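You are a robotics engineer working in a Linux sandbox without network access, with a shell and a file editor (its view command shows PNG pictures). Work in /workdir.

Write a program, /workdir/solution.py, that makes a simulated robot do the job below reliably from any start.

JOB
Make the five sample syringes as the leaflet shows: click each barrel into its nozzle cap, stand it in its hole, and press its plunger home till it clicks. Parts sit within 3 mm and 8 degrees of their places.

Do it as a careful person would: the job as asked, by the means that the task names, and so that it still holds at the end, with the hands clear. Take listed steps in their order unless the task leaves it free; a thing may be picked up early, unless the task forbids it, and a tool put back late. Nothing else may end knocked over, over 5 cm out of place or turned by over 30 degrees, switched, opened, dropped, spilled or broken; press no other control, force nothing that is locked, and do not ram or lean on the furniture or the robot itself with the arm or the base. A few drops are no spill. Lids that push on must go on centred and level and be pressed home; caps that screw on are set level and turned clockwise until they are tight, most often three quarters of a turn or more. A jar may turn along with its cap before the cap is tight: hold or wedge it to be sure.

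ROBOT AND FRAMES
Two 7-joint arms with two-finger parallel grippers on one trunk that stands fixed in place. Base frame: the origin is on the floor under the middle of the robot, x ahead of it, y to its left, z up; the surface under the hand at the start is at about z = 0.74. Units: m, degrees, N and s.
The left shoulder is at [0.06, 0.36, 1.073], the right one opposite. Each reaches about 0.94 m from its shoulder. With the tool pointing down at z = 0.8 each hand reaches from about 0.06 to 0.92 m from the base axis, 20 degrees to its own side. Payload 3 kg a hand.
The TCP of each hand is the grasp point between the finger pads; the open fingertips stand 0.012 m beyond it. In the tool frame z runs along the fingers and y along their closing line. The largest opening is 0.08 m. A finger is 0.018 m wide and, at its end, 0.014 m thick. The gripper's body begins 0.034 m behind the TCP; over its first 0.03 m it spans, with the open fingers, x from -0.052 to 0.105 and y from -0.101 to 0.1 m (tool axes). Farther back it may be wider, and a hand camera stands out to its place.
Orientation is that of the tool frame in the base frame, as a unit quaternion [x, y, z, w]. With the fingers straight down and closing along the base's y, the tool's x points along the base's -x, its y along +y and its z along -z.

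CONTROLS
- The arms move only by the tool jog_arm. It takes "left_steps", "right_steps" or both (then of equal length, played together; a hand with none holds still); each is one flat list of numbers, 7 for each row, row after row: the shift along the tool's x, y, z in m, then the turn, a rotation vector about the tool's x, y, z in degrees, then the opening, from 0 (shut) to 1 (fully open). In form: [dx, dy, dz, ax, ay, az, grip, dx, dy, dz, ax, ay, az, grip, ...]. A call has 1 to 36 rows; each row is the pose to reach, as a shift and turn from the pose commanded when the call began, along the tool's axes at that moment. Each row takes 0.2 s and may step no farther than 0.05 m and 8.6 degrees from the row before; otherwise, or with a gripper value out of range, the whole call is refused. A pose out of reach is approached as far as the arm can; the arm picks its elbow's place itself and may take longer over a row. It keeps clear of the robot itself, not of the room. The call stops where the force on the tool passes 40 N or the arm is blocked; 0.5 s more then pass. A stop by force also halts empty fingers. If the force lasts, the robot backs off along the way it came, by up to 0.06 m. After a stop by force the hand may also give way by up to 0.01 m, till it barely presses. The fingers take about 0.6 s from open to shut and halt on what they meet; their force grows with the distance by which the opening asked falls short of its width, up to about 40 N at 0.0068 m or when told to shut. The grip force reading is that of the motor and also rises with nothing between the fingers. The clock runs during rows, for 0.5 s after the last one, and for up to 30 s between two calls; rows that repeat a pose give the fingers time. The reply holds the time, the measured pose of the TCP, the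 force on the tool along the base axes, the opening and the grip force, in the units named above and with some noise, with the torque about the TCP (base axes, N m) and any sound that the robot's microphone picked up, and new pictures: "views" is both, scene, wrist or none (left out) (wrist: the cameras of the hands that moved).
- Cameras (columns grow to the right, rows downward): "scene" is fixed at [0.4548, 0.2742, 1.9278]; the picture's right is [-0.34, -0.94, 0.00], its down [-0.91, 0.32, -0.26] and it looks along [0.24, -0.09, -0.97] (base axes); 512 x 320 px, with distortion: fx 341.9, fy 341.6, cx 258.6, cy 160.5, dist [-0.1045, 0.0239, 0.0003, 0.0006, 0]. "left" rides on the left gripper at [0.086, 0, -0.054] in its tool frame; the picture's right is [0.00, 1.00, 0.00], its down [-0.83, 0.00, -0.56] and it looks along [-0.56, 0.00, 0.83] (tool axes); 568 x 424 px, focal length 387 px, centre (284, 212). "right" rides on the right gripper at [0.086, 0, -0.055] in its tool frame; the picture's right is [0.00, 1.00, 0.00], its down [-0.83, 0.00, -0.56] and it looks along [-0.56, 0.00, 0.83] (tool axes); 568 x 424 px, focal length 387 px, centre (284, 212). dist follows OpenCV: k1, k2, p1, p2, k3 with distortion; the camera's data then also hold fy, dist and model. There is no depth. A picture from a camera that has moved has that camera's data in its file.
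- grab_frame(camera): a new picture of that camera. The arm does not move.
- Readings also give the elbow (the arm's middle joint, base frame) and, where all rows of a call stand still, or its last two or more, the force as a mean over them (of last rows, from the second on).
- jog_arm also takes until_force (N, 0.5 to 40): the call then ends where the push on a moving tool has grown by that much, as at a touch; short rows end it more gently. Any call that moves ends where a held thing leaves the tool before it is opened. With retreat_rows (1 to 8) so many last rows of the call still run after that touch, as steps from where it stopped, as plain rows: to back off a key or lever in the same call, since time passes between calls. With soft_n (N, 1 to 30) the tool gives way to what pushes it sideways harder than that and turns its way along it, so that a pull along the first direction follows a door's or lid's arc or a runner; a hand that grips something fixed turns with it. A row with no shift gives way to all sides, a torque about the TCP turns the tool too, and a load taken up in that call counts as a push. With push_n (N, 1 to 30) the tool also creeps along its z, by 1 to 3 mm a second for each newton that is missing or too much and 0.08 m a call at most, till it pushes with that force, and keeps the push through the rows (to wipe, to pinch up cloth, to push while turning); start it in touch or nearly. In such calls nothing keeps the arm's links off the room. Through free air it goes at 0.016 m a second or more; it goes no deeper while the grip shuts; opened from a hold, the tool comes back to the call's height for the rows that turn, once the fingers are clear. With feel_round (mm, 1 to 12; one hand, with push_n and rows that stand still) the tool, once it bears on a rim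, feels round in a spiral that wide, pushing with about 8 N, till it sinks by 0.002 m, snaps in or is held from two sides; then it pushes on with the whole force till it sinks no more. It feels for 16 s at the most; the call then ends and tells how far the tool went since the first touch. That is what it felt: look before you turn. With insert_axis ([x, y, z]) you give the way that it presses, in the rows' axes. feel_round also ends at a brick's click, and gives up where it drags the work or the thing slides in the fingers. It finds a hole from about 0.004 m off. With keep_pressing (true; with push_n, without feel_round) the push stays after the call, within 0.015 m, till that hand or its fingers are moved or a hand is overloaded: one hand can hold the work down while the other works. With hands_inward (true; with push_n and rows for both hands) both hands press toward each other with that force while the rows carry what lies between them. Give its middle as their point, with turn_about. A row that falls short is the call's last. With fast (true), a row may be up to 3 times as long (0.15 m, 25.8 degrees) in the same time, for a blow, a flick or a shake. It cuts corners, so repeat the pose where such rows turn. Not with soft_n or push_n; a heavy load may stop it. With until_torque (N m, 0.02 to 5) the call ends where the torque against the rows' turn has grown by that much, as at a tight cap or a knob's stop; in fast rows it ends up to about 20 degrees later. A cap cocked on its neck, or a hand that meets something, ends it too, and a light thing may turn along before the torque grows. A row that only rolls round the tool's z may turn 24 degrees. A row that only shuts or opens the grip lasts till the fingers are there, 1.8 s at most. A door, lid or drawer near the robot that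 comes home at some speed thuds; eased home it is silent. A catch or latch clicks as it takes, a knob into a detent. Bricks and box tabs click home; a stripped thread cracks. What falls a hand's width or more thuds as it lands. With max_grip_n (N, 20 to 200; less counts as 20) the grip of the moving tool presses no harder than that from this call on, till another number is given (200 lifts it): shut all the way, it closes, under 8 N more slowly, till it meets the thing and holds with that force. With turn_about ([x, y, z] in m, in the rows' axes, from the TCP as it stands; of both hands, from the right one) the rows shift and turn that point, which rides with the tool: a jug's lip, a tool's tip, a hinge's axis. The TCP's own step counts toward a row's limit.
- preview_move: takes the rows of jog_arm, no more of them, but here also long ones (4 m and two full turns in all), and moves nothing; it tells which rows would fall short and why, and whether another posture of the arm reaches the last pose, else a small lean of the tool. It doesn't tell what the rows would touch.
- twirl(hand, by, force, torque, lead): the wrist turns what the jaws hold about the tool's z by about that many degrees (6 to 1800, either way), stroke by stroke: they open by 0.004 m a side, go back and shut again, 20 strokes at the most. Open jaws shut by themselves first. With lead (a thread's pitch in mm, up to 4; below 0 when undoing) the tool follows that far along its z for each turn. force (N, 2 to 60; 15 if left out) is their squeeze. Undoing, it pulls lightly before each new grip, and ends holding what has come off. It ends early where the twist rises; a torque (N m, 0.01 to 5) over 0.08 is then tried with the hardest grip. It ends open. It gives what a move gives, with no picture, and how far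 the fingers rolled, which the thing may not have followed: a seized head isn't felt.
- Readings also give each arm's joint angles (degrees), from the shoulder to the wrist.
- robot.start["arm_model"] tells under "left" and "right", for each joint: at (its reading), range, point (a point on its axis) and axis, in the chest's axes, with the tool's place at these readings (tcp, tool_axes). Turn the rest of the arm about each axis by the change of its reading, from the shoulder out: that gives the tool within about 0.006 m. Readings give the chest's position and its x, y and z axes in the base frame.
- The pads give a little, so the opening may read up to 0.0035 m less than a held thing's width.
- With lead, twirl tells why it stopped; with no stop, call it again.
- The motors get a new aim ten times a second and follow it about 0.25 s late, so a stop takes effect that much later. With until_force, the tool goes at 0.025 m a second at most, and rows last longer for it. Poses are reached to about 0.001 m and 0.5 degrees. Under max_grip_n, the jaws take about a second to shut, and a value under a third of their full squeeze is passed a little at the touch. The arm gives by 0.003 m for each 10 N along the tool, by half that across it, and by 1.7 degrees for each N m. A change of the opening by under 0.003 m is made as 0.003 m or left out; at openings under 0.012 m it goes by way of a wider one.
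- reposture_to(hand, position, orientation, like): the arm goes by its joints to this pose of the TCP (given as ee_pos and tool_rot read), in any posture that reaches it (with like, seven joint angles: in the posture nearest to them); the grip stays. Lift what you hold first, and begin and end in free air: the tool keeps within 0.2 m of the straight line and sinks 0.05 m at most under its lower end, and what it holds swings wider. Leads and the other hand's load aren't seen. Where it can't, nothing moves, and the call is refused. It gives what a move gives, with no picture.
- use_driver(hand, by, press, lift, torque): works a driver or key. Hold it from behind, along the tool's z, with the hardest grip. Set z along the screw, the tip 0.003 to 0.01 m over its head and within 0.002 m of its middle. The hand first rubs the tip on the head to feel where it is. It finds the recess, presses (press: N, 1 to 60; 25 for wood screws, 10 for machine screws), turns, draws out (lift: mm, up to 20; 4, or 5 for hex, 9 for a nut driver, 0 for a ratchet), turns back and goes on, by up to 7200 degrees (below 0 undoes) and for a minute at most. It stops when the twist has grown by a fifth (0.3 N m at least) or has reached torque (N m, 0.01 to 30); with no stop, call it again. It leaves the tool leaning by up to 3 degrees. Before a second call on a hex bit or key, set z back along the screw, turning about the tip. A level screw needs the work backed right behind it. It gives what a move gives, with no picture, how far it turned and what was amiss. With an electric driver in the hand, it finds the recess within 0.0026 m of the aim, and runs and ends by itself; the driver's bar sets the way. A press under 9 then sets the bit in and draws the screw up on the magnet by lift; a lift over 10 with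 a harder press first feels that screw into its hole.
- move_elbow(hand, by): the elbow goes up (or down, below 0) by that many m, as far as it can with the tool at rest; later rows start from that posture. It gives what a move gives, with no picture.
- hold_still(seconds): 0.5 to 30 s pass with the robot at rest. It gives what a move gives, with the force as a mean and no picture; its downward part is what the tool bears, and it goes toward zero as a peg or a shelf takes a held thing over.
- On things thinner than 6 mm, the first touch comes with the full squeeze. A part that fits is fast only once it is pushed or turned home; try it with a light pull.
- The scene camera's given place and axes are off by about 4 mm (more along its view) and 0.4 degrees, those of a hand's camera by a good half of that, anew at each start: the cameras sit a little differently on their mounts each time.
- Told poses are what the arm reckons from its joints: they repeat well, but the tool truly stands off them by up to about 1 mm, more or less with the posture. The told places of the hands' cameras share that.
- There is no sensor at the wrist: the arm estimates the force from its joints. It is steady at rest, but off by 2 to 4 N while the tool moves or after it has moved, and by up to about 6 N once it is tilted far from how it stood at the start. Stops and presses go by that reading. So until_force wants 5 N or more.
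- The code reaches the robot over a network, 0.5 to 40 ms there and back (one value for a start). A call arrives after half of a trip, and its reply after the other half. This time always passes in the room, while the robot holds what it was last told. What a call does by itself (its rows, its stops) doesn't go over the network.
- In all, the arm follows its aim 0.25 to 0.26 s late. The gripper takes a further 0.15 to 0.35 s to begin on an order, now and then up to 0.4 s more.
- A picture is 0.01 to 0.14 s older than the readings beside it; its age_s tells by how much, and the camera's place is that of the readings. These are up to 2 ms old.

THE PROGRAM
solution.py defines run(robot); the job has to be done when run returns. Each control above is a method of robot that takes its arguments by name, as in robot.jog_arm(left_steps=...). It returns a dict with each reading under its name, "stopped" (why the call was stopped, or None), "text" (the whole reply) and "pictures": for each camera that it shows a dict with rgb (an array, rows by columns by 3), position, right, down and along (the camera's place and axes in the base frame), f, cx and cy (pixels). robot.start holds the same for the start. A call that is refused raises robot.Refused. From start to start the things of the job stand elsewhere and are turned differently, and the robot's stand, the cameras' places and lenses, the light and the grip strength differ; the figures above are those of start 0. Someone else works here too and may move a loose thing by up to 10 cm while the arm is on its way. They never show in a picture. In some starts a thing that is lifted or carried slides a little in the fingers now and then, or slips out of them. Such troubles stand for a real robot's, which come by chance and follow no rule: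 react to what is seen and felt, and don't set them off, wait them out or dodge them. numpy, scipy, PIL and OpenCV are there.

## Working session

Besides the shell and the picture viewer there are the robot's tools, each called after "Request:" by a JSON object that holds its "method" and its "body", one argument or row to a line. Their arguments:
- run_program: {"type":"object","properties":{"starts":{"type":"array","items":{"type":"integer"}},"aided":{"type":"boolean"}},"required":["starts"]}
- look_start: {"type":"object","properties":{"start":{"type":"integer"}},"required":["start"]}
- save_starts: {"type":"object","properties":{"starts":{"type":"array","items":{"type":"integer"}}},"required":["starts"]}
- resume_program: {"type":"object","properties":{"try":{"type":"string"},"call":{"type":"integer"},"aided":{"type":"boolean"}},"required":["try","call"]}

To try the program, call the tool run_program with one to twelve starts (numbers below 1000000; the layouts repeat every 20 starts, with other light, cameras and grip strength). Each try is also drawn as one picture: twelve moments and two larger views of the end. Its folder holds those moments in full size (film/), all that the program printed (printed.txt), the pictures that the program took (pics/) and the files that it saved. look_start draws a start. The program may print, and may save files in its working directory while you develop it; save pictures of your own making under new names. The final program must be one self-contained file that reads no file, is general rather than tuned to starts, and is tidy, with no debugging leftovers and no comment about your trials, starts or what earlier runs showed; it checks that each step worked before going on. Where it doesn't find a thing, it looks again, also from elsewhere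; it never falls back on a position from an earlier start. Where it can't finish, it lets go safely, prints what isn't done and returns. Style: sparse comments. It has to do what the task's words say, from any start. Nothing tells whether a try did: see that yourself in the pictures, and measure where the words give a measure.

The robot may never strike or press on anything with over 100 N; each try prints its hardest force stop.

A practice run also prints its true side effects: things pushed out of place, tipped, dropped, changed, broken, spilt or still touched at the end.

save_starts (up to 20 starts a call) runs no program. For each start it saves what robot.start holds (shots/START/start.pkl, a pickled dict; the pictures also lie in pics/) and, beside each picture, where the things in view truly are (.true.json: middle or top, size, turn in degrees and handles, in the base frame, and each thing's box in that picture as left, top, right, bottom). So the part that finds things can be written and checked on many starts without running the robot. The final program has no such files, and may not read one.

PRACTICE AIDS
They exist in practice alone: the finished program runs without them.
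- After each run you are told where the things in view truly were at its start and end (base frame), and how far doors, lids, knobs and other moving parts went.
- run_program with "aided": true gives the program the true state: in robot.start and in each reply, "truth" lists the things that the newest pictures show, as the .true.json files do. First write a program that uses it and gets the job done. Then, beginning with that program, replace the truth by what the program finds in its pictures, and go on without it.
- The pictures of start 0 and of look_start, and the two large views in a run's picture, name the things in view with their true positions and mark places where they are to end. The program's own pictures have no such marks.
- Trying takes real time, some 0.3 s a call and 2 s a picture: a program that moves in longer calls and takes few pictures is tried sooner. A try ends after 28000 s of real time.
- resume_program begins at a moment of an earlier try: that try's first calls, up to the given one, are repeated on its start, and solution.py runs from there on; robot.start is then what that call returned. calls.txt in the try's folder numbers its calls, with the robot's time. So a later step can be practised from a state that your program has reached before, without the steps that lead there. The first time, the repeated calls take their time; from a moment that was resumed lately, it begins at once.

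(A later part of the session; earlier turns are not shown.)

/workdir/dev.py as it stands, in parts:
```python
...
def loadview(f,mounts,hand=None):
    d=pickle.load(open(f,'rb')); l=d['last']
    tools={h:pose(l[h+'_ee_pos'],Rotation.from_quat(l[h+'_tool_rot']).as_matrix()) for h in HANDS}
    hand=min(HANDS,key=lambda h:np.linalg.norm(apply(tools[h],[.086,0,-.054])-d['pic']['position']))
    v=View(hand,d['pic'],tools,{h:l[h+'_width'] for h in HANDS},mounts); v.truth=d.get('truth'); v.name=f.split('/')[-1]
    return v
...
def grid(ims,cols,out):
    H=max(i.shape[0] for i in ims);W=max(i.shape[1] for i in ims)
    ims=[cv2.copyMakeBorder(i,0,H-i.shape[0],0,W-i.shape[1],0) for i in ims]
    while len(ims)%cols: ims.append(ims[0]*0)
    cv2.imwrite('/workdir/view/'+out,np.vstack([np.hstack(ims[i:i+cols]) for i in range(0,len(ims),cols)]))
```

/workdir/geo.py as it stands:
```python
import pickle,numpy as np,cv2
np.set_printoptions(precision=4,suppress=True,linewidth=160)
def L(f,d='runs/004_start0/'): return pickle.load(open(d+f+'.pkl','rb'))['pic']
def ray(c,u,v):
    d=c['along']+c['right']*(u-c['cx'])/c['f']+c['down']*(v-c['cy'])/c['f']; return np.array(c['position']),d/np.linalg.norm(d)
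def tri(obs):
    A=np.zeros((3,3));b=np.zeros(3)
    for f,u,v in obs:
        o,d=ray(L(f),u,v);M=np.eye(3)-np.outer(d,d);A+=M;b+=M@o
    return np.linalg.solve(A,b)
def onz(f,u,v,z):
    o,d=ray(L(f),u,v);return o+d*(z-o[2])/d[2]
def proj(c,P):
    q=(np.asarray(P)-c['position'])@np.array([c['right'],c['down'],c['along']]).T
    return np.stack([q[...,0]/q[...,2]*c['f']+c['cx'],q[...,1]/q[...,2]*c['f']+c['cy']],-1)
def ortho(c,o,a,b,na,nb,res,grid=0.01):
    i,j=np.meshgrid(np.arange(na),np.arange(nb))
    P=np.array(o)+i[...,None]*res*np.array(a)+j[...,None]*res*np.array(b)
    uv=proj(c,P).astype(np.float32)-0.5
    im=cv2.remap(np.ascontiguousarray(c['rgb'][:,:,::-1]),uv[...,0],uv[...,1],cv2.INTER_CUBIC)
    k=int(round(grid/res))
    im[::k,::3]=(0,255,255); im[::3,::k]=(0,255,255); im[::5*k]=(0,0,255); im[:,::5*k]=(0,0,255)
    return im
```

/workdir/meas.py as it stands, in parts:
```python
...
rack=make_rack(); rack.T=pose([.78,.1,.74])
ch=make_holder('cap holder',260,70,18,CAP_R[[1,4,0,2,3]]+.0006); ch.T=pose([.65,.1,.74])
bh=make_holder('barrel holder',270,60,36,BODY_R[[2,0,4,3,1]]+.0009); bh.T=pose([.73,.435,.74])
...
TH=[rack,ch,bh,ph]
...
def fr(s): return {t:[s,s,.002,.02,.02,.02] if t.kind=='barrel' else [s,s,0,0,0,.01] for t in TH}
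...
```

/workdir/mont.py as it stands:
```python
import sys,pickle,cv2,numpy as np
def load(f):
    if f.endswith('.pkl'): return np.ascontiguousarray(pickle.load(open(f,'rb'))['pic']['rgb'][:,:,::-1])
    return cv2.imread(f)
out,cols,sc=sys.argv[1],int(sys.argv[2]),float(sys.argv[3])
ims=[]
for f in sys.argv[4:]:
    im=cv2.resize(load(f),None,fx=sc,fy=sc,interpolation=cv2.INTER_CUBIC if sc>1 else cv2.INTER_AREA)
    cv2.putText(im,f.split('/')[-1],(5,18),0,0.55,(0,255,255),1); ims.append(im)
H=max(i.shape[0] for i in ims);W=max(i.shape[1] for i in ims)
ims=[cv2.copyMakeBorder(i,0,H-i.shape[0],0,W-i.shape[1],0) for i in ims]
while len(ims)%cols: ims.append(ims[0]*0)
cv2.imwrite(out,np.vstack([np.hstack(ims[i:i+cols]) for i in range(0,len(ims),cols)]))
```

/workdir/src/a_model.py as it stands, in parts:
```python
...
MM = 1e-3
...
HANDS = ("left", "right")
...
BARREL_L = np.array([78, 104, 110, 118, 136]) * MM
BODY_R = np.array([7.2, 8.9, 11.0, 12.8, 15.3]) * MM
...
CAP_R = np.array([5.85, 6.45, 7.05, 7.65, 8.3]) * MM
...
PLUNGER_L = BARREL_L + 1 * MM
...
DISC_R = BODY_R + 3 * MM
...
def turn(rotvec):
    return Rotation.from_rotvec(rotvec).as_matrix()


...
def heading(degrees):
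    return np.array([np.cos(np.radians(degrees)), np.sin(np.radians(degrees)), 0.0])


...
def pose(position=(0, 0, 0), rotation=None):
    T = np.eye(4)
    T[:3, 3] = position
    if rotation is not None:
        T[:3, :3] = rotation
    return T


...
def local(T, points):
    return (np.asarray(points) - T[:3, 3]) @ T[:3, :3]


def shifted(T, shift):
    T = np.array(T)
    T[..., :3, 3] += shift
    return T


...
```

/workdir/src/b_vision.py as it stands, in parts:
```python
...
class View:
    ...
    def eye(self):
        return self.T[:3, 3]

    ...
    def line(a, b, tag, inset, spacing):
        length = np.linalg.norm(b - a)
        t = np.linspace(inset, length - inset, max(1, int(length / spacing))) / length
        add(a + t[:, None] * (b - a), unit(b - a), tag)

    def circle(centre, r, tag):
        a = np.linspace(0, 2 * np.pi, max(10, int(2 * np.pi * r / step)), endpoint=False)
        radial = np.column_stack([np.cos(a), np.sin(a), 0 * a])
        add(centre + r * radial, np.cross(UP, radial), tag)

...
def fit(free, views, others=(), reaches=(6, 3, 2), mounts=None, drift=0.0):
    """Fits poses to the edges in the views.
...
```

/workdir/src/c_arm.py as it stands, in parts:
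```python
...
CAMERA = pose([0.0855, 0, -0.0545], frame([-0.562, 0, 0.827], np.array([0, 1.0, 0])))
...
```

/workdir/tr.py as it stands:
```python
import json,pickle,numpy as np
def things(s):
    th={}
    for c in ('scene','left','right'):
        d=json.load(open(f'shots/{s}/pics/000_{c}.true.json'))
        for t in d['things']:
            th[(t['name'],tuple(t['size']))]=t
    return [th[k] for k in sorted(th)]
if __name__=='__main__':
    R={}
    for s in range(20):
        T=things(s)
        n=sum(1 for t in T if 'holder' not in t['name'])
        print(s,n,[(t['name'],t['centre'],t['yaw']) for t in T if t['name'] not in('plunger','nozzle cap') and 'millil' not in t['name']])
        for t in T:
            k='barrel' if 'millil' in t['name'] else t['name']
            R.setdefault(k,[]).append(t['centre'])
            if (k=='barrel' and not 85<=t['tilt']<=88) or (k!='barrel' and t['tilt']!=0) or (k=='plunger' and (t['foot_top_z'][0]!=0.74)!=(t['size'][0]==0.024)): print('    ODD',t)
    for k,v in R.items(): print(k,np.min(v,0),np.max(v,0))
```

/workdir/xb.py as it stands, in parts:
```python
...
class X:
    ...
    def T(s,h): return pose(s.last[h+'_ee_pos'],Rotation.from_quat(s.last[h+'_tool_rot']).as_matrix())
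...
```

View /workdir/runs/006_start0/film.png

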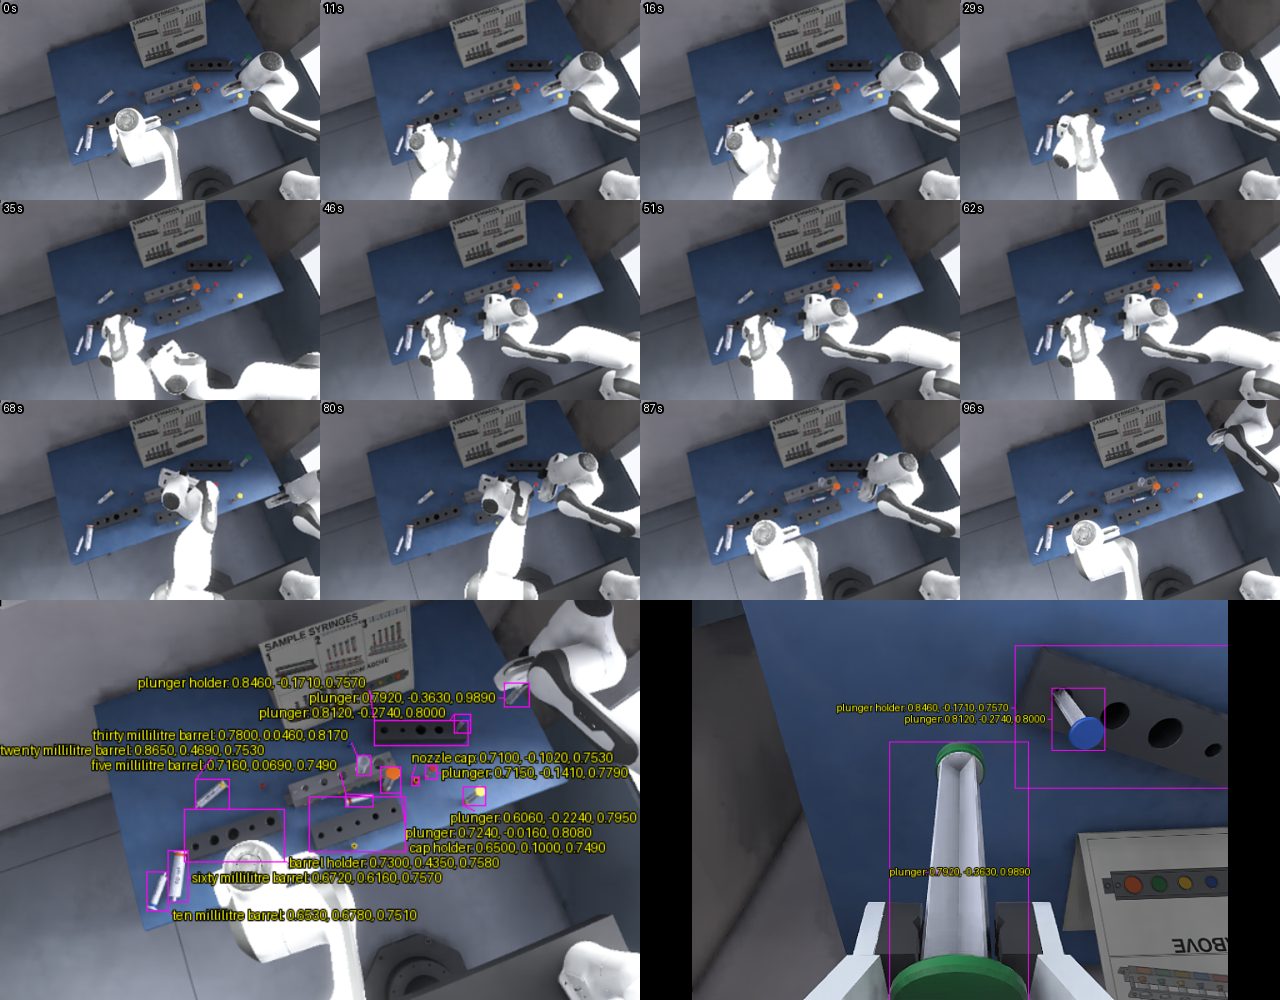

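```bash
cd /workdir; python mont.py view/m.png 4 0.8 runs/003_start0/a0.pkl runs/003_start0/a1.pkl runs/003_start0/a2.pkl runs/004_start0/L0.pkl runs/004_start0/L3.pkl runs/004_start0/R0.pkl runs/006_start0/p11.pkl runs/006_start0/p16.pkl; cat runs/006_start0/printed.txt | cut -c1-220 | head -70; python -c "
from tr import things
for t in things(0): print(t)"
```

```text
go [ -6  24  -5 112  -1  58 -10] [-0.2  0.5 -0.3] l 1.6 [0.6141, 0.4725, 0.8876] F [1.0, -0.1, -2.5] w 0.0801 0.0 [ -6  24  -5 112  -1  58 -10] {}
  FIT 30 ml barrel [0.5705 0.5051 0.7529] [ 0.8304 -0.555   0.0502] [0.95] [275.]
go [ -7  22  -4 124   7  32 -51] [ 0.  -0.3 -0.3] l 4.3 [0.6202, 0.4716, 0.8591] F [-2.4, 0.6, -0.9] w 0.0801 0.1 [ -8  22  -3 124   6  32 -50] {}
jog l 6.0 [0.6199, 0.4727, 0.7595] F [-1.8, 0.0, -0.3] w 0.0375 0.0 [ -9  35  -2 122   8  21 -52] {}
jog l 7.3 [0.6199, 0.4727, 0.7595] F [-1.8, 0.1, -0.4] w 0.0244 40.2 [ -9  35  -2 122   8  21 -52] {}
jog l 8.2 [0.62, 0.4724, 0.7993] F [-1.8, -2.5, -0.8] w 0.0244 39.8 [ -9  30  -2 123   7  25 -51] {}
jog l 10.3 [0.5905, 0.4801, 0.7994] F [-2.4, 0.3, -1.4] w 0.0244 40.2 [ -24   27   10  127   -4   27 -101] {}
jog l 13.0 [0.5894, 0.4799, 0.7596] F [-2.3, -0.4, -1.9] w 0.0244 39.7 [ -22   33    8  126   -4   22 -102] {}
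jog l 14.3 [0.5894, 0.4799, 0.7596] F [-2.2, -0.5, -1.9] w 0.0403 0.0 [ -22   33    8  126   -4   22 -102] {}
jog l 15.4 [0.5897, 0.4802, 0.8393] F [0.3, -0.7, -3.7] w 0.0403 0.0 [ -24   22   10  128   -2   30 -102] {}
[0.5888 0.539  0.7531] [ 0.0021 -0.9988  0.0481]
  FIT 30 ml barrel [0.5896 0.5384 0.7542] [ 0.0022 -0.9993  0.0362] [0.78] [405.]
go [  0  22   1 126 -59  53 -42] [0.1 0.4 0.3] l 18.6 [0.5899, 0.4445, 0.8603] F [-2.7, 1.6, -1.5] w 0.0403 0.0 [  1  22   0 126 -59  52 -43] {}
jog l 20.3 [0.5898, 0.4437, 0.7601] F [-1.4, 3.2, -0.3] w 0.0375 0.1 [  2  36  -2 120 -65  47 -33] {}
jog l 22.6 [0.5897, 0.4436, 0.7599] F [-1.4, 2.6, 0.1] w 0.0246 40.2 [  2  36  -2 120 -65  48 -33] {}
[0.065  0.0001 0.0692] [-0.7021 -0.0004 -0.7121]
jog l 24.3 [0.5895, 0.445, 0.9299] F [-2.8, 2.5, -1.0] w 0.0246 39.8 [  1  13   0 127 -55  57 -50] {}
  FIT 30 ml barrel [0.0631 0.0002 0.0681] [-0.6984 -0.0008 -0.7157] [0.9] [159.]
go [  -3   14    1  126   87   25 -115] [-0.2  0.3  0.2] l 29.4 [0.6663, 0.3718, 0.939] F [0.1, -1.2, -0.8] w 0.0246 40.2 [  -4   14    3  126   86   24 -115] {}
jog l 30.9 [0.6669, 0.3708, 0.8665] F [-1.4, -0.1, 1.3] w 0.0246 40.4 [  -5   24    4  123  100   24 -130] {}
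go [ 57  38   4  85 -30  40  60] [-0.1  0.6  0.2] r 33.9 [0.4701, 0.2986, 0.9643] F [0.7, -1.5, 1.5] w 0.0801 0.0 [ 57  38   4  85 -30  40  60] {}
go [ 41  40   5  86  15  31 -37] [-0.1 -0.   0.1] r 37.9 [0.6081, 0.2044, 0.9442] F [0.5, 0.7, 1.0] w 0.0801 0.0 [ 41  40   5  86  15  31 -37] {}
  FIT 30 ml barrel [ 0.064  -0.0009  0.0693] [-0.6965  0.0001 -0.7175] [0.97] [157.]
  FIT 30 ml cap [0.6682 0.3703 0.74  ] [-0. -0.  1.] [0.92] [26.]
  FIT 30 ml barrel [ 0.0639 -0.0022  0.0689] [-0.7     0.0069 -0.7141] [0.39] [149.]
  FIT 30 ml cap [0.6689 0.3704 0.74  ] [ 0. -0.  1.] [0.94] [36.]
  FIT 30 ml barrel [0.0639 0.0007 0.0708] [-0.6999 -0.0122 -0.7141] [0.78] [169.]
  FIT 30 ml cap [0.6692 0.3708 0.74  ] [ 0. -0.  1.] [0.97] [38.]
  FIT 30 ml barrel [0.064  0.0004 0.0711] [-0.6984 -0.0049 -0.7157] [0.41 0.79] [145. 169.]
  FIT 30 ml cap [0.6691 0.3706 0.74  ] [ 0. -0.  1.] [0.94 0.97] [36. 38.]
  FIT 30 ml barrel [ 0.0638 -0.0006  0.0706] [-0.6982 -0.0003 -0.7159] [0.96 0.42 0.79] [159. 145. 171.]
  FIT 30 ml cap [0.6686 0.3705 0.74  ] [ 0. -0.  1.] [0.92 0.92 0.97] [26. 37. 38.]
jog l 40.2 [0.6658, 0.3725, 0.8643] F [-0.9, -3.5, 0.9] w 0.0246 40.2 [  -5   24    4  123   99   24 -129] {}
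touch l 43.7 [0.666, 0.373, 0.8577] F [-1.9, -3.6, 1.0] w 0.0246 40.3 [  -5   25    4  123  100   24 -130] {'stopped': "stopped in row 10 (left hand): the force on the tool changed by as much as was asked; the commanded 
   TRUE nozzle cap [0.668, 0.37, 0.755] 1 [0.741, 0.768] [0.016, 0.016, 0.026]
   TRUE thirty millilitre barrel [0.668, 0.37, 0.821] 1 [0.762, 0.88] [0.035, 0.035, 0.118]
push l 45.8 [0.6662, 0.3729, 0.8568] F [-2.0, -3.4, 2.0] w 0.0246 39.7 [  -5   25    4  122  100   24 -130] {}
push l 46.9 [0.666, 0.373, 0.8562] F [-1.7, -3.4, 3.6] w 0.0246 40.5 [  -5   25    4  122  100   24 -131] {}
push l 48.0 [0.6659, 0.373, 0.856] F [-1.6, -3.5, 5.2] w 0.0246 39.9 [  -5   25    4  122  100   24 -131] {}
push l 49.1 [0.666, 0.3732, 0.8557] F [-1.9, -3.3, 6.9] w 0.0246 40.1 [  -5   25    4  122  101   24 -131] {}
push l 50.2 [0.6661, 0.3734, 0.8551] F [-1.9, -3.5, 8.7] w 0.0246 40.4 [  -5   25    3  122  101   24 -131] {}
push l 51.3 [0.6662, 0.3731, 0.8548] F [-2.2, -3.4, 9.4] w 0.0246 40.5 [  -5   25    4  122  101   24 -131] {}
push l 52.4 [0.6666, 0.3733, 0.8543] F [-2.3, -3.4, 10.9] w 0.0246 40.4 [  -5   25    3  122  101   24 -131] {}
push l 53.5 [0.6664, 0.3734, 0.854] F [-1.4, -3.4, 11.3] w 0.0246 39.5 [  -6   25    3  122  101   25 -131] {}
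push l 54.6 [0.6659, 0.3737, 0.8534] F [-0.9, -3.0, 12.7] w 0.0246 40.3 [  -6   26    3  122  102   25 -132] {}
push l 55.8 [0.666, 0.3731, 0.8498] F [-0.8, -2.6, 6.8] w 0.0246 39.9 [  -6   26    3  122  102   25 -133] {'heard': 'snap'}
push l 56.9 [0.6662, 0.3734, 0.8495] F [-0.8, -2.7, 8.5] w 0.0246 40.3 [  -6   26    3  122  102   25 -133] {}
push l 58.0 [0.6661, 0.373, 0.8494] F [-1.4, -2.1, 10.6] w 0.0246 40.2 [  -5   26    3  122  102   24 -133] {}
clock: 58.0
left_ee_pos: [0.6661, 0.373, 0.8494]
left_tool_rot: [0.277, 0.883, -0.114, 0.361]
left_ft_force: [-1.4, -2.1, 10.6]
left_mean force: [-1.33, -2.04, 10.65]
left_wrist_torque: [0.54, 0.19, 0.16]
left_width: 0.0246
left_grip_force: 40.2
left_joint angles: [-5.4, 26.0, 3.4, 122.0, 102.3, 24.5, -132.9]
left_elbow: [0.272, 0.3749, 1.321]
right_ee_pos: [0.6078, 0.2044, 0.9444]
right_tool_rot: [-0.559, 0.799, 0.128, 0.182]
right_ft_force: [0.2, 1.0, 0.8]
right_mean force: [0.21, 1.04, 0.71]
right_wrist_torque: [-0.15, -0.08, -0.15]
right_width: 0.0801
right_grip_force: 0.1
right_joint angles: [41.0, 40.4, 4.9, 86.0, 15.1, 31.4, -37.2]
right_elbow: [0.257, -0.179, 1.261]
left joints allow a turn about the tool's z of: [70.0, -250.0]
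chest position: [-0.0002, 0.0001, 1.073]
chest axes: [[1.0, 0.0, 0.0002], [0.0, 1.0, 0.0001], [-0.0002, -0.0001, 1.0]]
{'name': 'barrel holder', 'centre': [0.73, 0.435, 0.758], 'size': [0.27, 0.06, 0.036], 'yaw': -90.0, 'tilt': 0, 'foot_top_z': [0.74, 0.776]}
{'name': 'five millilitre barrel', 'centre': [0.716, 0.069, 0.749], 'size': [0.024, 0.024, 0.078], 'yaw': -3.0, 'tilt': 86, 'foot_top_z': [0.734, 0.764], 'box': [440, 159, 522, 183]}
{'name': 'nozzle cap', 'centre': [0.841, 0.318, 0.753], 'size': [0.012, 0.012, 0.026], 'yaw': -96.0, 'tilt': 0, 'foot_top_z': [0.74, 0.766]}
{'name': 'nozzle cap', 'centre': [0.879, 0.041, 0.753], 'size': [0.013, 0.013, 0.026], 'yaw': 27.0, 'tilt': 0, 'foot_top_z': [0.74, 0.766], 'box': [414, 272, 430, 292]}
{'name': 'nozzle cap', 'centre': [0.592, 0.132, 0.753], 'size': [0.014, 0.014, 0.026], 'yaw': 88.0, 'tilt': 0, 'foot_top_z': [0.74, 0.766]}
{'name': 'nozzle cap', 'centre': [0.668, 0.371, 0.753], 'size': [0.016, 0.016, 0.026], 'yaw': 27.0, 'tilt': 0, 'foot_top_z': [0.74, 0.766]}
{'name': 'nozzle cap', 'centre': [0.71, -0.102, 0.753], 'size': [0.017, 0.017, 0.026], 'yaw': -105.0, 'tilt': 0, 'foot_top_z': [0.74, 0.766], 'box': [310, 153, 328, 178]}
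{'name': 'plunger', 'centre': [0.715, -0.141, 0.779], 'size': [0.021, 0.021, 0.079], 'yaw': -133.0, 'tilt': 0, 'foot_top_z': [0.74, 0.819], 'box': [269, 160, 291, 213]}
{'name': 'plunger', 'centre': [0.812, -0.274, 0.8], 'size': [0.024, 0.024, 0.105], 'yaw': -108.0, 'tilt': 0, 'foot_top_z': [0.748, 0.853], 'box': [134, 246, 174, 313]}
{'name': 'plunger', 'centre': [0.606, -0.224, 0.795], 'size': [0.028, 0.028, 0.111], 'yaw': 99.0, 'tilt': 0, 'foot_top_z': [0.74, 0.851], 'box': [138, 48, 201, 117]}
{'name': 'plunger', 'centre': [0.793, -0.363, 0.799], 'size': [0.032, 0.032, 0.119], 'yaw': -126.0, 'tilt': 0, 'foot_top_z': [0.74, 0.859], 'box': [28, 215, 106, 307]}
{'name': 'plunger', 'centre': [0.724, -0.016, 0.808], 'size': [0.037, 0.037, 0.137], 'yaw': 155.0, 'tilt': 0, 'foot_top_z': [0.74, 0.877], 'box': [382, 160, 458, 268]}
{'name': 'sixty millilitre barrel', 'centre': [0.672, 0.616, 0.757], 'size': [0.04, 0.04, 0.136], 'yaw': -114.0, 'tilt': 88, 'foot_top_z': [0.735, 0.78]}
{'name': 'ten millilitre barrel', 'centre': [0.653, 0.678, 0.751], 'size': [0.027, 0.027, 0.104], 'yaw': 54.0, 'tilt': 87, 'foot_top_z': [0.735, 0.767]}
{'name': 'thirty millilitre barrel', 'centre': [0.62, 0.473, 0.755], 'size': [0.035, 0.035, 0.118], 'yaw': -124.0, 'tilt': 88, 'foot_top_z': [0.735, 0.775]}
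{'name': 'twenty millilitre barrel', 'centre': [0.865, 0.469, 0.753], 'size': [0.031, 0.031, 0.11], 'yaw': -158.0, 'tilt': 87, 'foot_top_z': [0.735, 0.771]}
```

View /workdir/view/m.png

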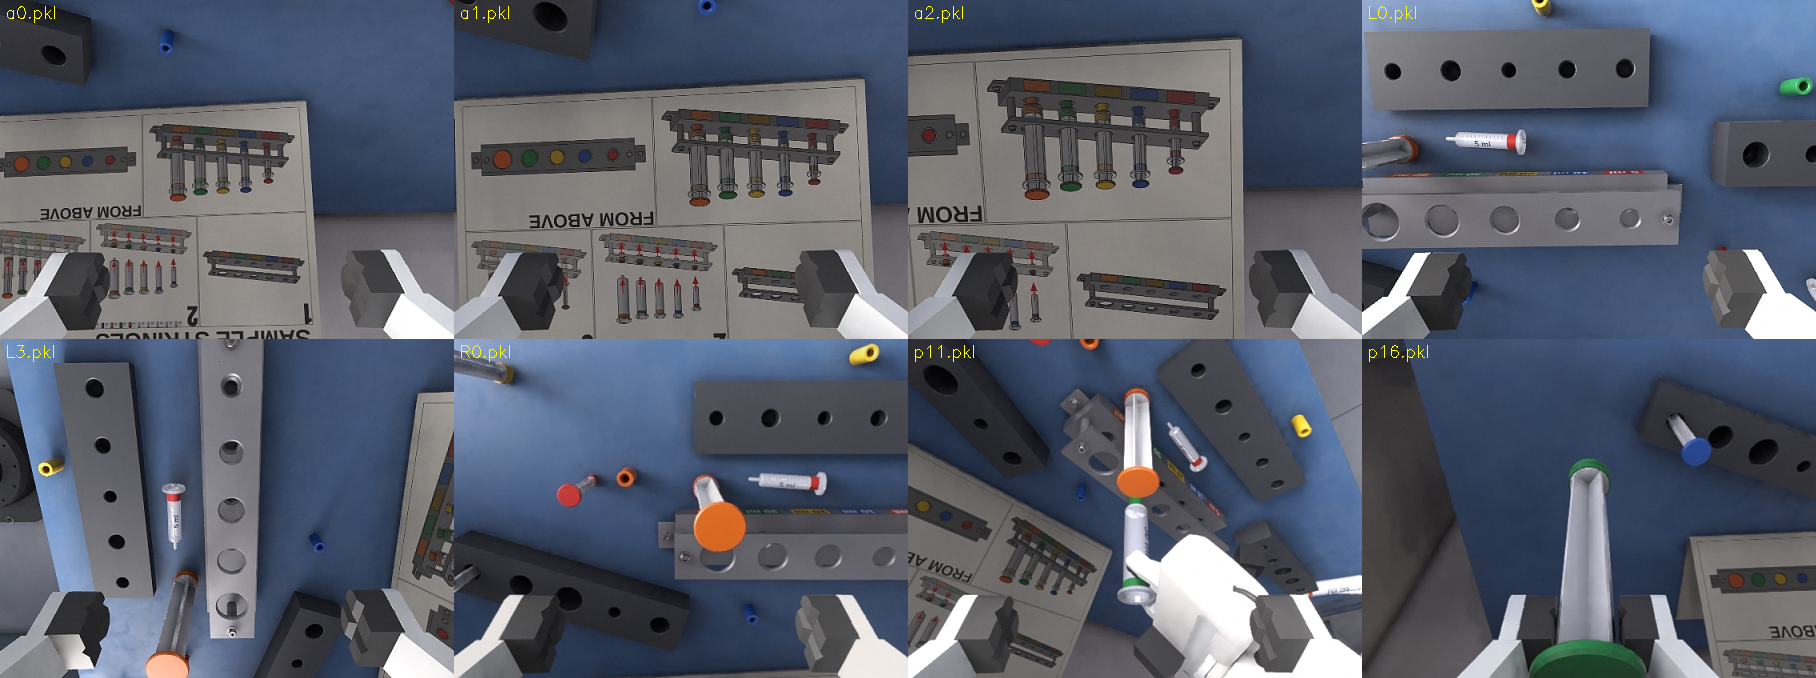

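```bash
cd /workdir; cat > lay.py <<'E'
from dev import *
from tr import things
NAMES=['five','ten','twenty','thirty','sixty']
def draw_layout(s):
    S=450; im=np.full((int(.62*S),int(1.5*S),3),90,np.uint8)
    P=lambda x,y:(int((.78-y)*S),int((1.08-x)*S))
    COL=[(60,60,255),(255,120,50),(60,220,255),(80,220,80),(30,130,255)]
    for t in things(s):
        c=t['centre']
        if 'holder' in t['name']:
            for dx,(l,w) in [(0,t['size'][:2])]+([(.13,(.34,.06))] if 'cap' in t['name'] else []):
                a=heading(t['yaw']);b=heading(t['yaw']+90)
                cv2.fillPoly(im,[np.array([P(*(np.array(c)+[dx,0,0]+a*l/2*i+b*w/2*j)[:2]) for i,j in((1,1),(1,-1),(-1,-1),(-1,1))])],(160,160,160) if dx else (30,30,30))
    for t in things(s):
        c=t['centre']
        if t['name']=='plunger':
            i=np.argmin(abs(PLUNGER_L-t['size'][2])); cv2.circle(im,P(*c[:2]),int(DISC_R[i]*S),COL[i],-1)
        elif t['name']=='nozzle cap':
            i=np.argmin(abs(2*CAP_R-t['size'][0])); cv2.circle(im,P(*c[:2]),int(CAP_R[i]*S)+1,COL[i],2)
        elif 'millil' in t['name']:
            i=NAMES.index(t['name'].split()[0]); d=heading(t['yaw']+90)*BARREL_L[i]/2*np.sin(np.radians(t['tilt']))
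            cv2.line(im,P(*(c-d)[:2]),P(*(c+d)[:2]),(255,255,255),int(2*BODY_R[i]*S*.8)); cv2.line(im,P(*(c+d*.8)[:2]),P(*(c+d)[:2]),COL[i],int(2*BODY_R[i]*S))
    cv2.putText(im,str(s),(5,20),0,.7,(0,255,255),2)
    for y in(.36,-.36): cv2.circle(im,P(.06,y),int(.8*S),(130,130,130),1)
    return cv2.copyMakeBorder(im,2,2,2,2,0)
if __name__=='__main__': grid([draw_layout(s) for s in range(20)],3,'m.png')
E
python lay.py
```

```text
(no output)
```

View /workdir/view/m.png

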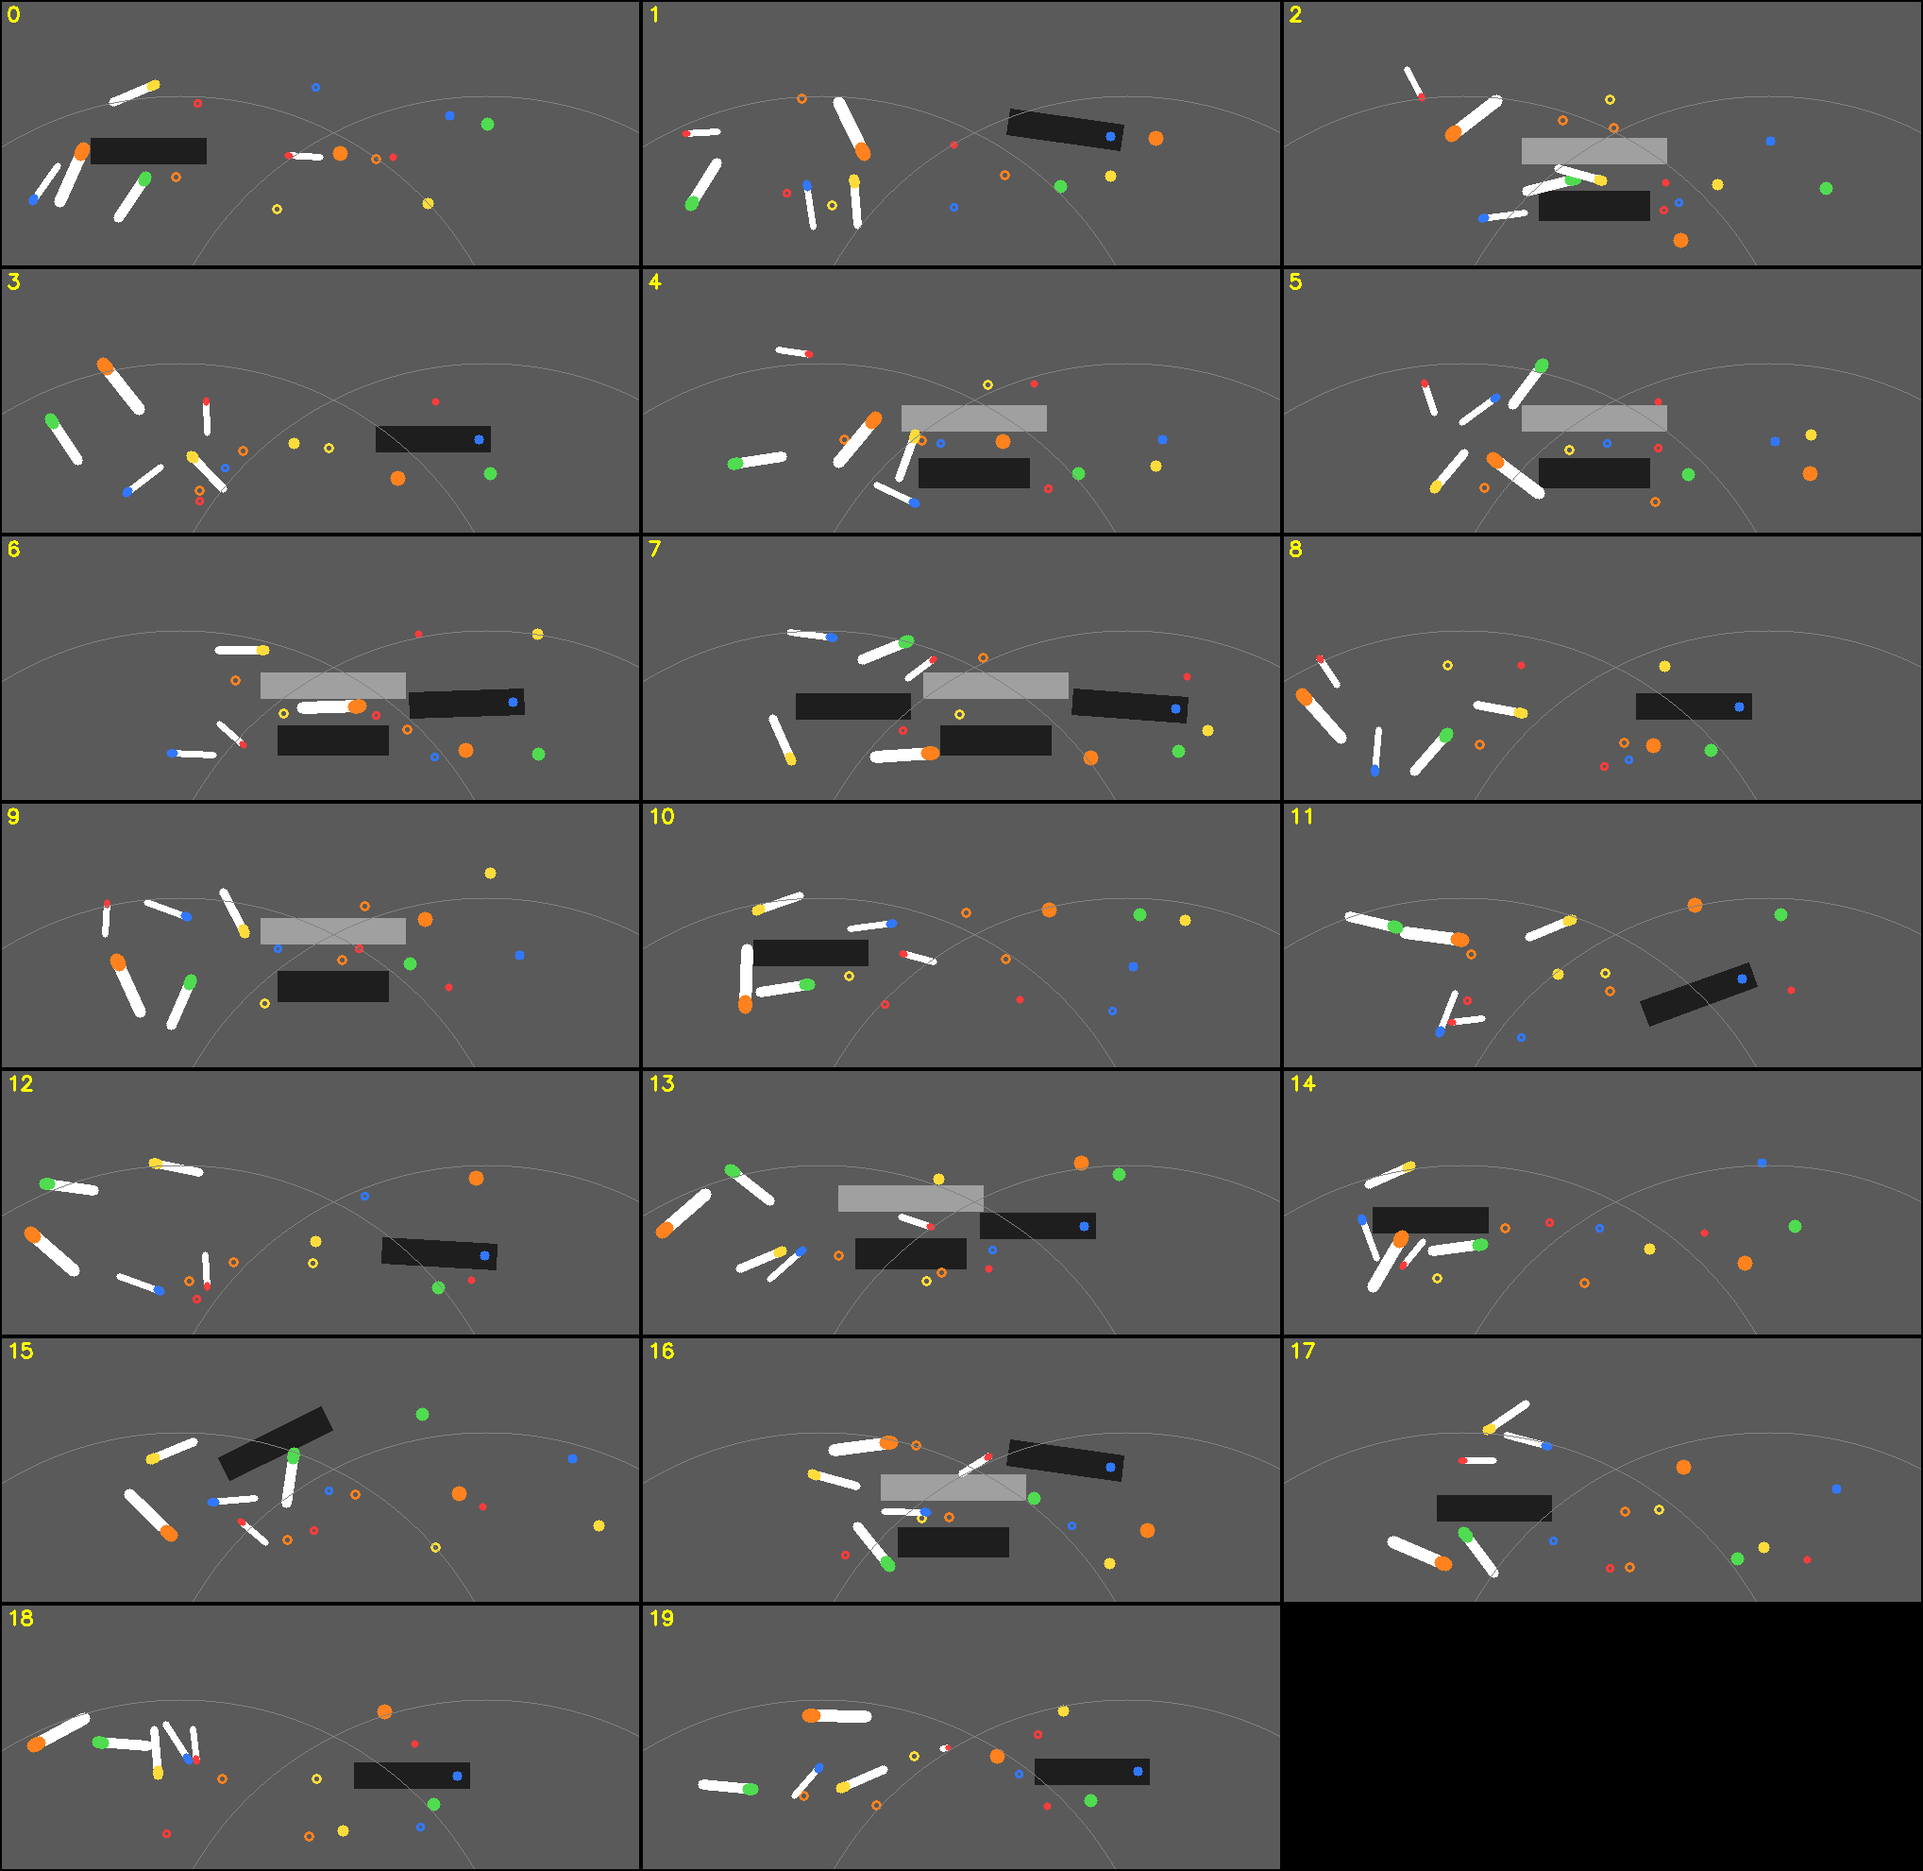

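```bash
cd /workdir; cat > t1.py <<'E'
from dev import *
from scipy.optimize import least_squares
mounts={h:np.eye(4) for h in HANDS}
V=[loadview(f,mounts) for f in glob.glob('runs/00[346]_start0/*.pkl')]
for h in HANDS:
    W=[v for v in V if v.hand==h]
    A=np.vstack([np.hstack([v.tools[h][:3,:3],np.eye(3)]) for v in W]); b=np.concatenate([v.told[:3,3]-v.tools[h][:3,3] for v in W])
    x=np.linalg.lstsq(A,b,rcond=None)[0]; print(h,len(W),x*1e3,(A@x-b).std()*1e3)
    f=lambda x:np.concatenate([Rotation.from_matrix((turn(x[3:])@v.tools[h][:3,:3]@CAMERA[:3,:3]@turn(x[:3])).T@v.told[:3,:3]).as_rotvec() for v in W])
    r=least_squares(f,np.zeros(6)); print(np.degrees(r.x),np.degrees(r.fun.std()))
d=pickle.load(open('runs/006_start0/p16.pkl','rb'))
print({k:v for k,v in d['pic'].items() if k!='rgb'}); print([t for t in d['truth'] if t['size'][0]==.032])
for s in range(8):
    st=pickle.load(open(f'shots/{s}/start.pkl','rb'))
    for h in HANDS:
        p=st['pictures'][h]; T=pose(st[h+'_ee_pos'],Rotation.from_quat(st[h+'_tool_rot']).as_matrix())
        print(s,h,local(T,p['position'])*1e3,Rotation.from_matrix((T@CAMERA)[:3,:3].T@np.column_stack([p[k] for k in('right','down','along')])).as_rotvec(degrees=True),p['f'],p['cx'],p['cy'],st['chest position'])
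E
python t1.py
```

```text
left 43 [ 85.6425  -0.0355 -54.6714  -0.2371  -1.3508  -0.628 ] 0.13932581245081133
[-0.0107 -0.0049 -0.0198 -0.0162 -0.0584 -0.0471] 0.04958179444455595
right 24 [ 85.5163   0.1156 -54.5439   0.0281   0.2827   0.5536] 0.1511152654811972
[ 0.0023 -0.0472  0.0187 -0.0188 -0.0633 -0.0014] 0.0425735026599026
{'position': array([ 0.7066, -0.3625,  1.0911]), 'right': array([-0.0014,  1.    , -0.0045]), 'down': array([0.8286, 0.0037, 0.5597]), 'along': array([ 0.5597, -0.003 , -0.8286]), 'f': 386.6, 'cx': 284.0, 'cy': 212.0, 'age_s': 0.04}
[{'name': 'plunger', 'centre': [0.792, -0.363, 0.989], 'size': [0.032, 0.032, 0.119], 'yaw': -126.0, 'tilt': 0, 'foot_top_z': [0.93, 1.049]}]
0 left [ 85.8028  -1.3284 -53.8   ] [-0.1    -0.0952  0.0313] 386.6 284.0 212.0 [-0.0, 0.0002, 1.073]
0 right [ 85.6   0.2 -55. ] [-0.0874 -0.0423  0.005 ] 386.6 284.0 212.0 [-0.0, 0.0002, 1.073]
1 left [ 85.6  -1.3 -54.2] [-0.0461  0.0067  0.04  ] 386.6 284.0 212.0 [-0.0, -0.0001, 1.073]
1 right [ 85.6   0.5 -55.2] [0.0112 0.02   0.1199] 386.6 284.0 212.0 [-0.0, -0.0001, 1.073]
2 left [ 86.5  -0.9 -54. ] [ 0.043   0.04   -0.0095] 386.6 284.0 212.0 [-0.0001, -0.0002, 1.0731]
2 right [ 85.2006   0.2296 -54.9   ] [ 0.0557  0.0432 -0.0663] 386.6 284.0 212.0 [-0.0001, -0.0002, 1.0731]
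3 left [ 84.392   -0.0393 -54.1688] [-0.0268  0.0064  0.095 ] 386.6 284.0 212.0 [0.0, -0.0, 1.0729]
3 right [ 86.1   0.1 -55. ] [ 0.0191 -0.0531  0.0615] 386.6 284.0 212.0 [0.0, -0.0, 1.0729]
4 left [ 85.5  -1.2 -54. ] [ 0.0605  0.0845 -0.0403] 386.6 284.0 212.0 [0.0002, 0.0001, 1.0731]
4 right [ 85.401    0.4292 -54.8   ] [ 0.0192  0.1042 -0.0607] 386.6 284.0 212.0 [0.0002, 0.0001, 1.0731]
5 left [ 84.5  -0.5 -53.8] [ 0.1113 -0.0026 -0.0625] 386.6 284.0 212.0 [0.0, -0.0, 1.0732]
5 right [ 86.    0.2 -55.2] [ 0.1065 -0.0284 -0.04  ] 386.6 284.0 212.0 [0.0, -0.0, 1.0732]
6 left [ 84.4   0.7 -54.1] [-0.0174 -0.0704  0.0533] 386.6 284.0 212.0 [-0.0, 0.0, 1.0731]
6 right [ 86.0002  -0.028  -54.8   ] [ 0.0175 -0.059   0.0557] 386.6 284.0 212.0 [-0.0, 0.0, 1.0731]
7 left [ 85.      -1.2086 -54.2977] [-0.0189  0.0427  0.0674] 386.6 284.0 212.0 [-0.0, 0.0001, 1.0729]
7 right [ 86.2   0.2 -54.8] [ 0.0064 -0.054   0.0925] 386.6 284.0 212.0 [-0.0, 0.0001, 1.0729]
```

```bash
cd /workdir; sed -n '1,16p' meas.py > t1.py; cat >> t1.py <<'E'
import sys
k=float(sys.argv[1])
OFF={'left':np.array([-.24,-1.35,-.63])*MM,'right':np.array([.03,.28,.55])*MM}
for v in V: v.told=shifted(v.told,-k*OFF[v.hand])
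fit(fr(.0005),V,TH,(10,5),mounts=[.003]*3+[.005]*3)
for r in range(2): met=fit(fr(.003),V,TH,(3,2),mounts=[.003]*3+[.005]*3,drift=.00002)
print(k,sum(m[0].sum() for m in met.values())/sum(m[1].sum() for m in met.values()), np.mean(np.minimum(abs(np.concatenate([m['miss'] for a,j,m in fit.matches])),1)))
met=fit(fr(.003),V,TH,(3,2),mounts=[.003]*3+[.005]*3,drift=.0004)
for h in HANDS: print(h,mounts[h][:3,3]*1e3,Rotation.from_matrix(mounts[h][:3,:3]).as_rotvec(degrees=True))
O=np.array([v.offset for v in V])*1e3
print('offs',O[:18].mean(0),O[:18].std(0),O[18:31].mean(0),O[18:31].std(0),abs(O).max(0)); print(rack.T[:3,3],ch.T[:3,3],bh.T[:3,3])
E
python t1.py 0 & python t1.py 1; wait
```

```text
1.0 0.9181935607329091 0.3228616125717378
left [ 0.821   1.886  -0.5048] [0.0484 0.0917 0.494 ]
right [ 0.4983 -0.1061 -0.5209] [-0.161   0.0697  0.1015]
offs [ 0.0219 -0.0509 -0.0266] [0.2511 0.2346 0.1799] [0.0384 0.0282 0.0074] [0.1352 0.1838 0.1475] [0.4651 0.5136 0.578 ]
[0.7803 0.1002 0.74  ] [0.6504 0.1002 0.74  ] [0.7303 0.4351 0.74  ]
0.0 0.9146055590106683 0.33930179835253393
left [ 1.1672  2.2059 -1.0154] [0.055  0.0904 0.4945]
right [-0.5569 -0.7854 -0.3348] [-0.1605  0.0711  0.1022]
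offs [0.0015 0.0478 0.0206] [0.2545 0.2373 0.1794] [ 0.0031 -0.1207 -0.0354] [0.3496 0.1607 0.1465] [0.6619 0.4909 0.5861]
[0.7802 0.0993 0.74  ] [0.6502 0.0992 0.74  ] [0.7302 0.4341 0.74  ]
```

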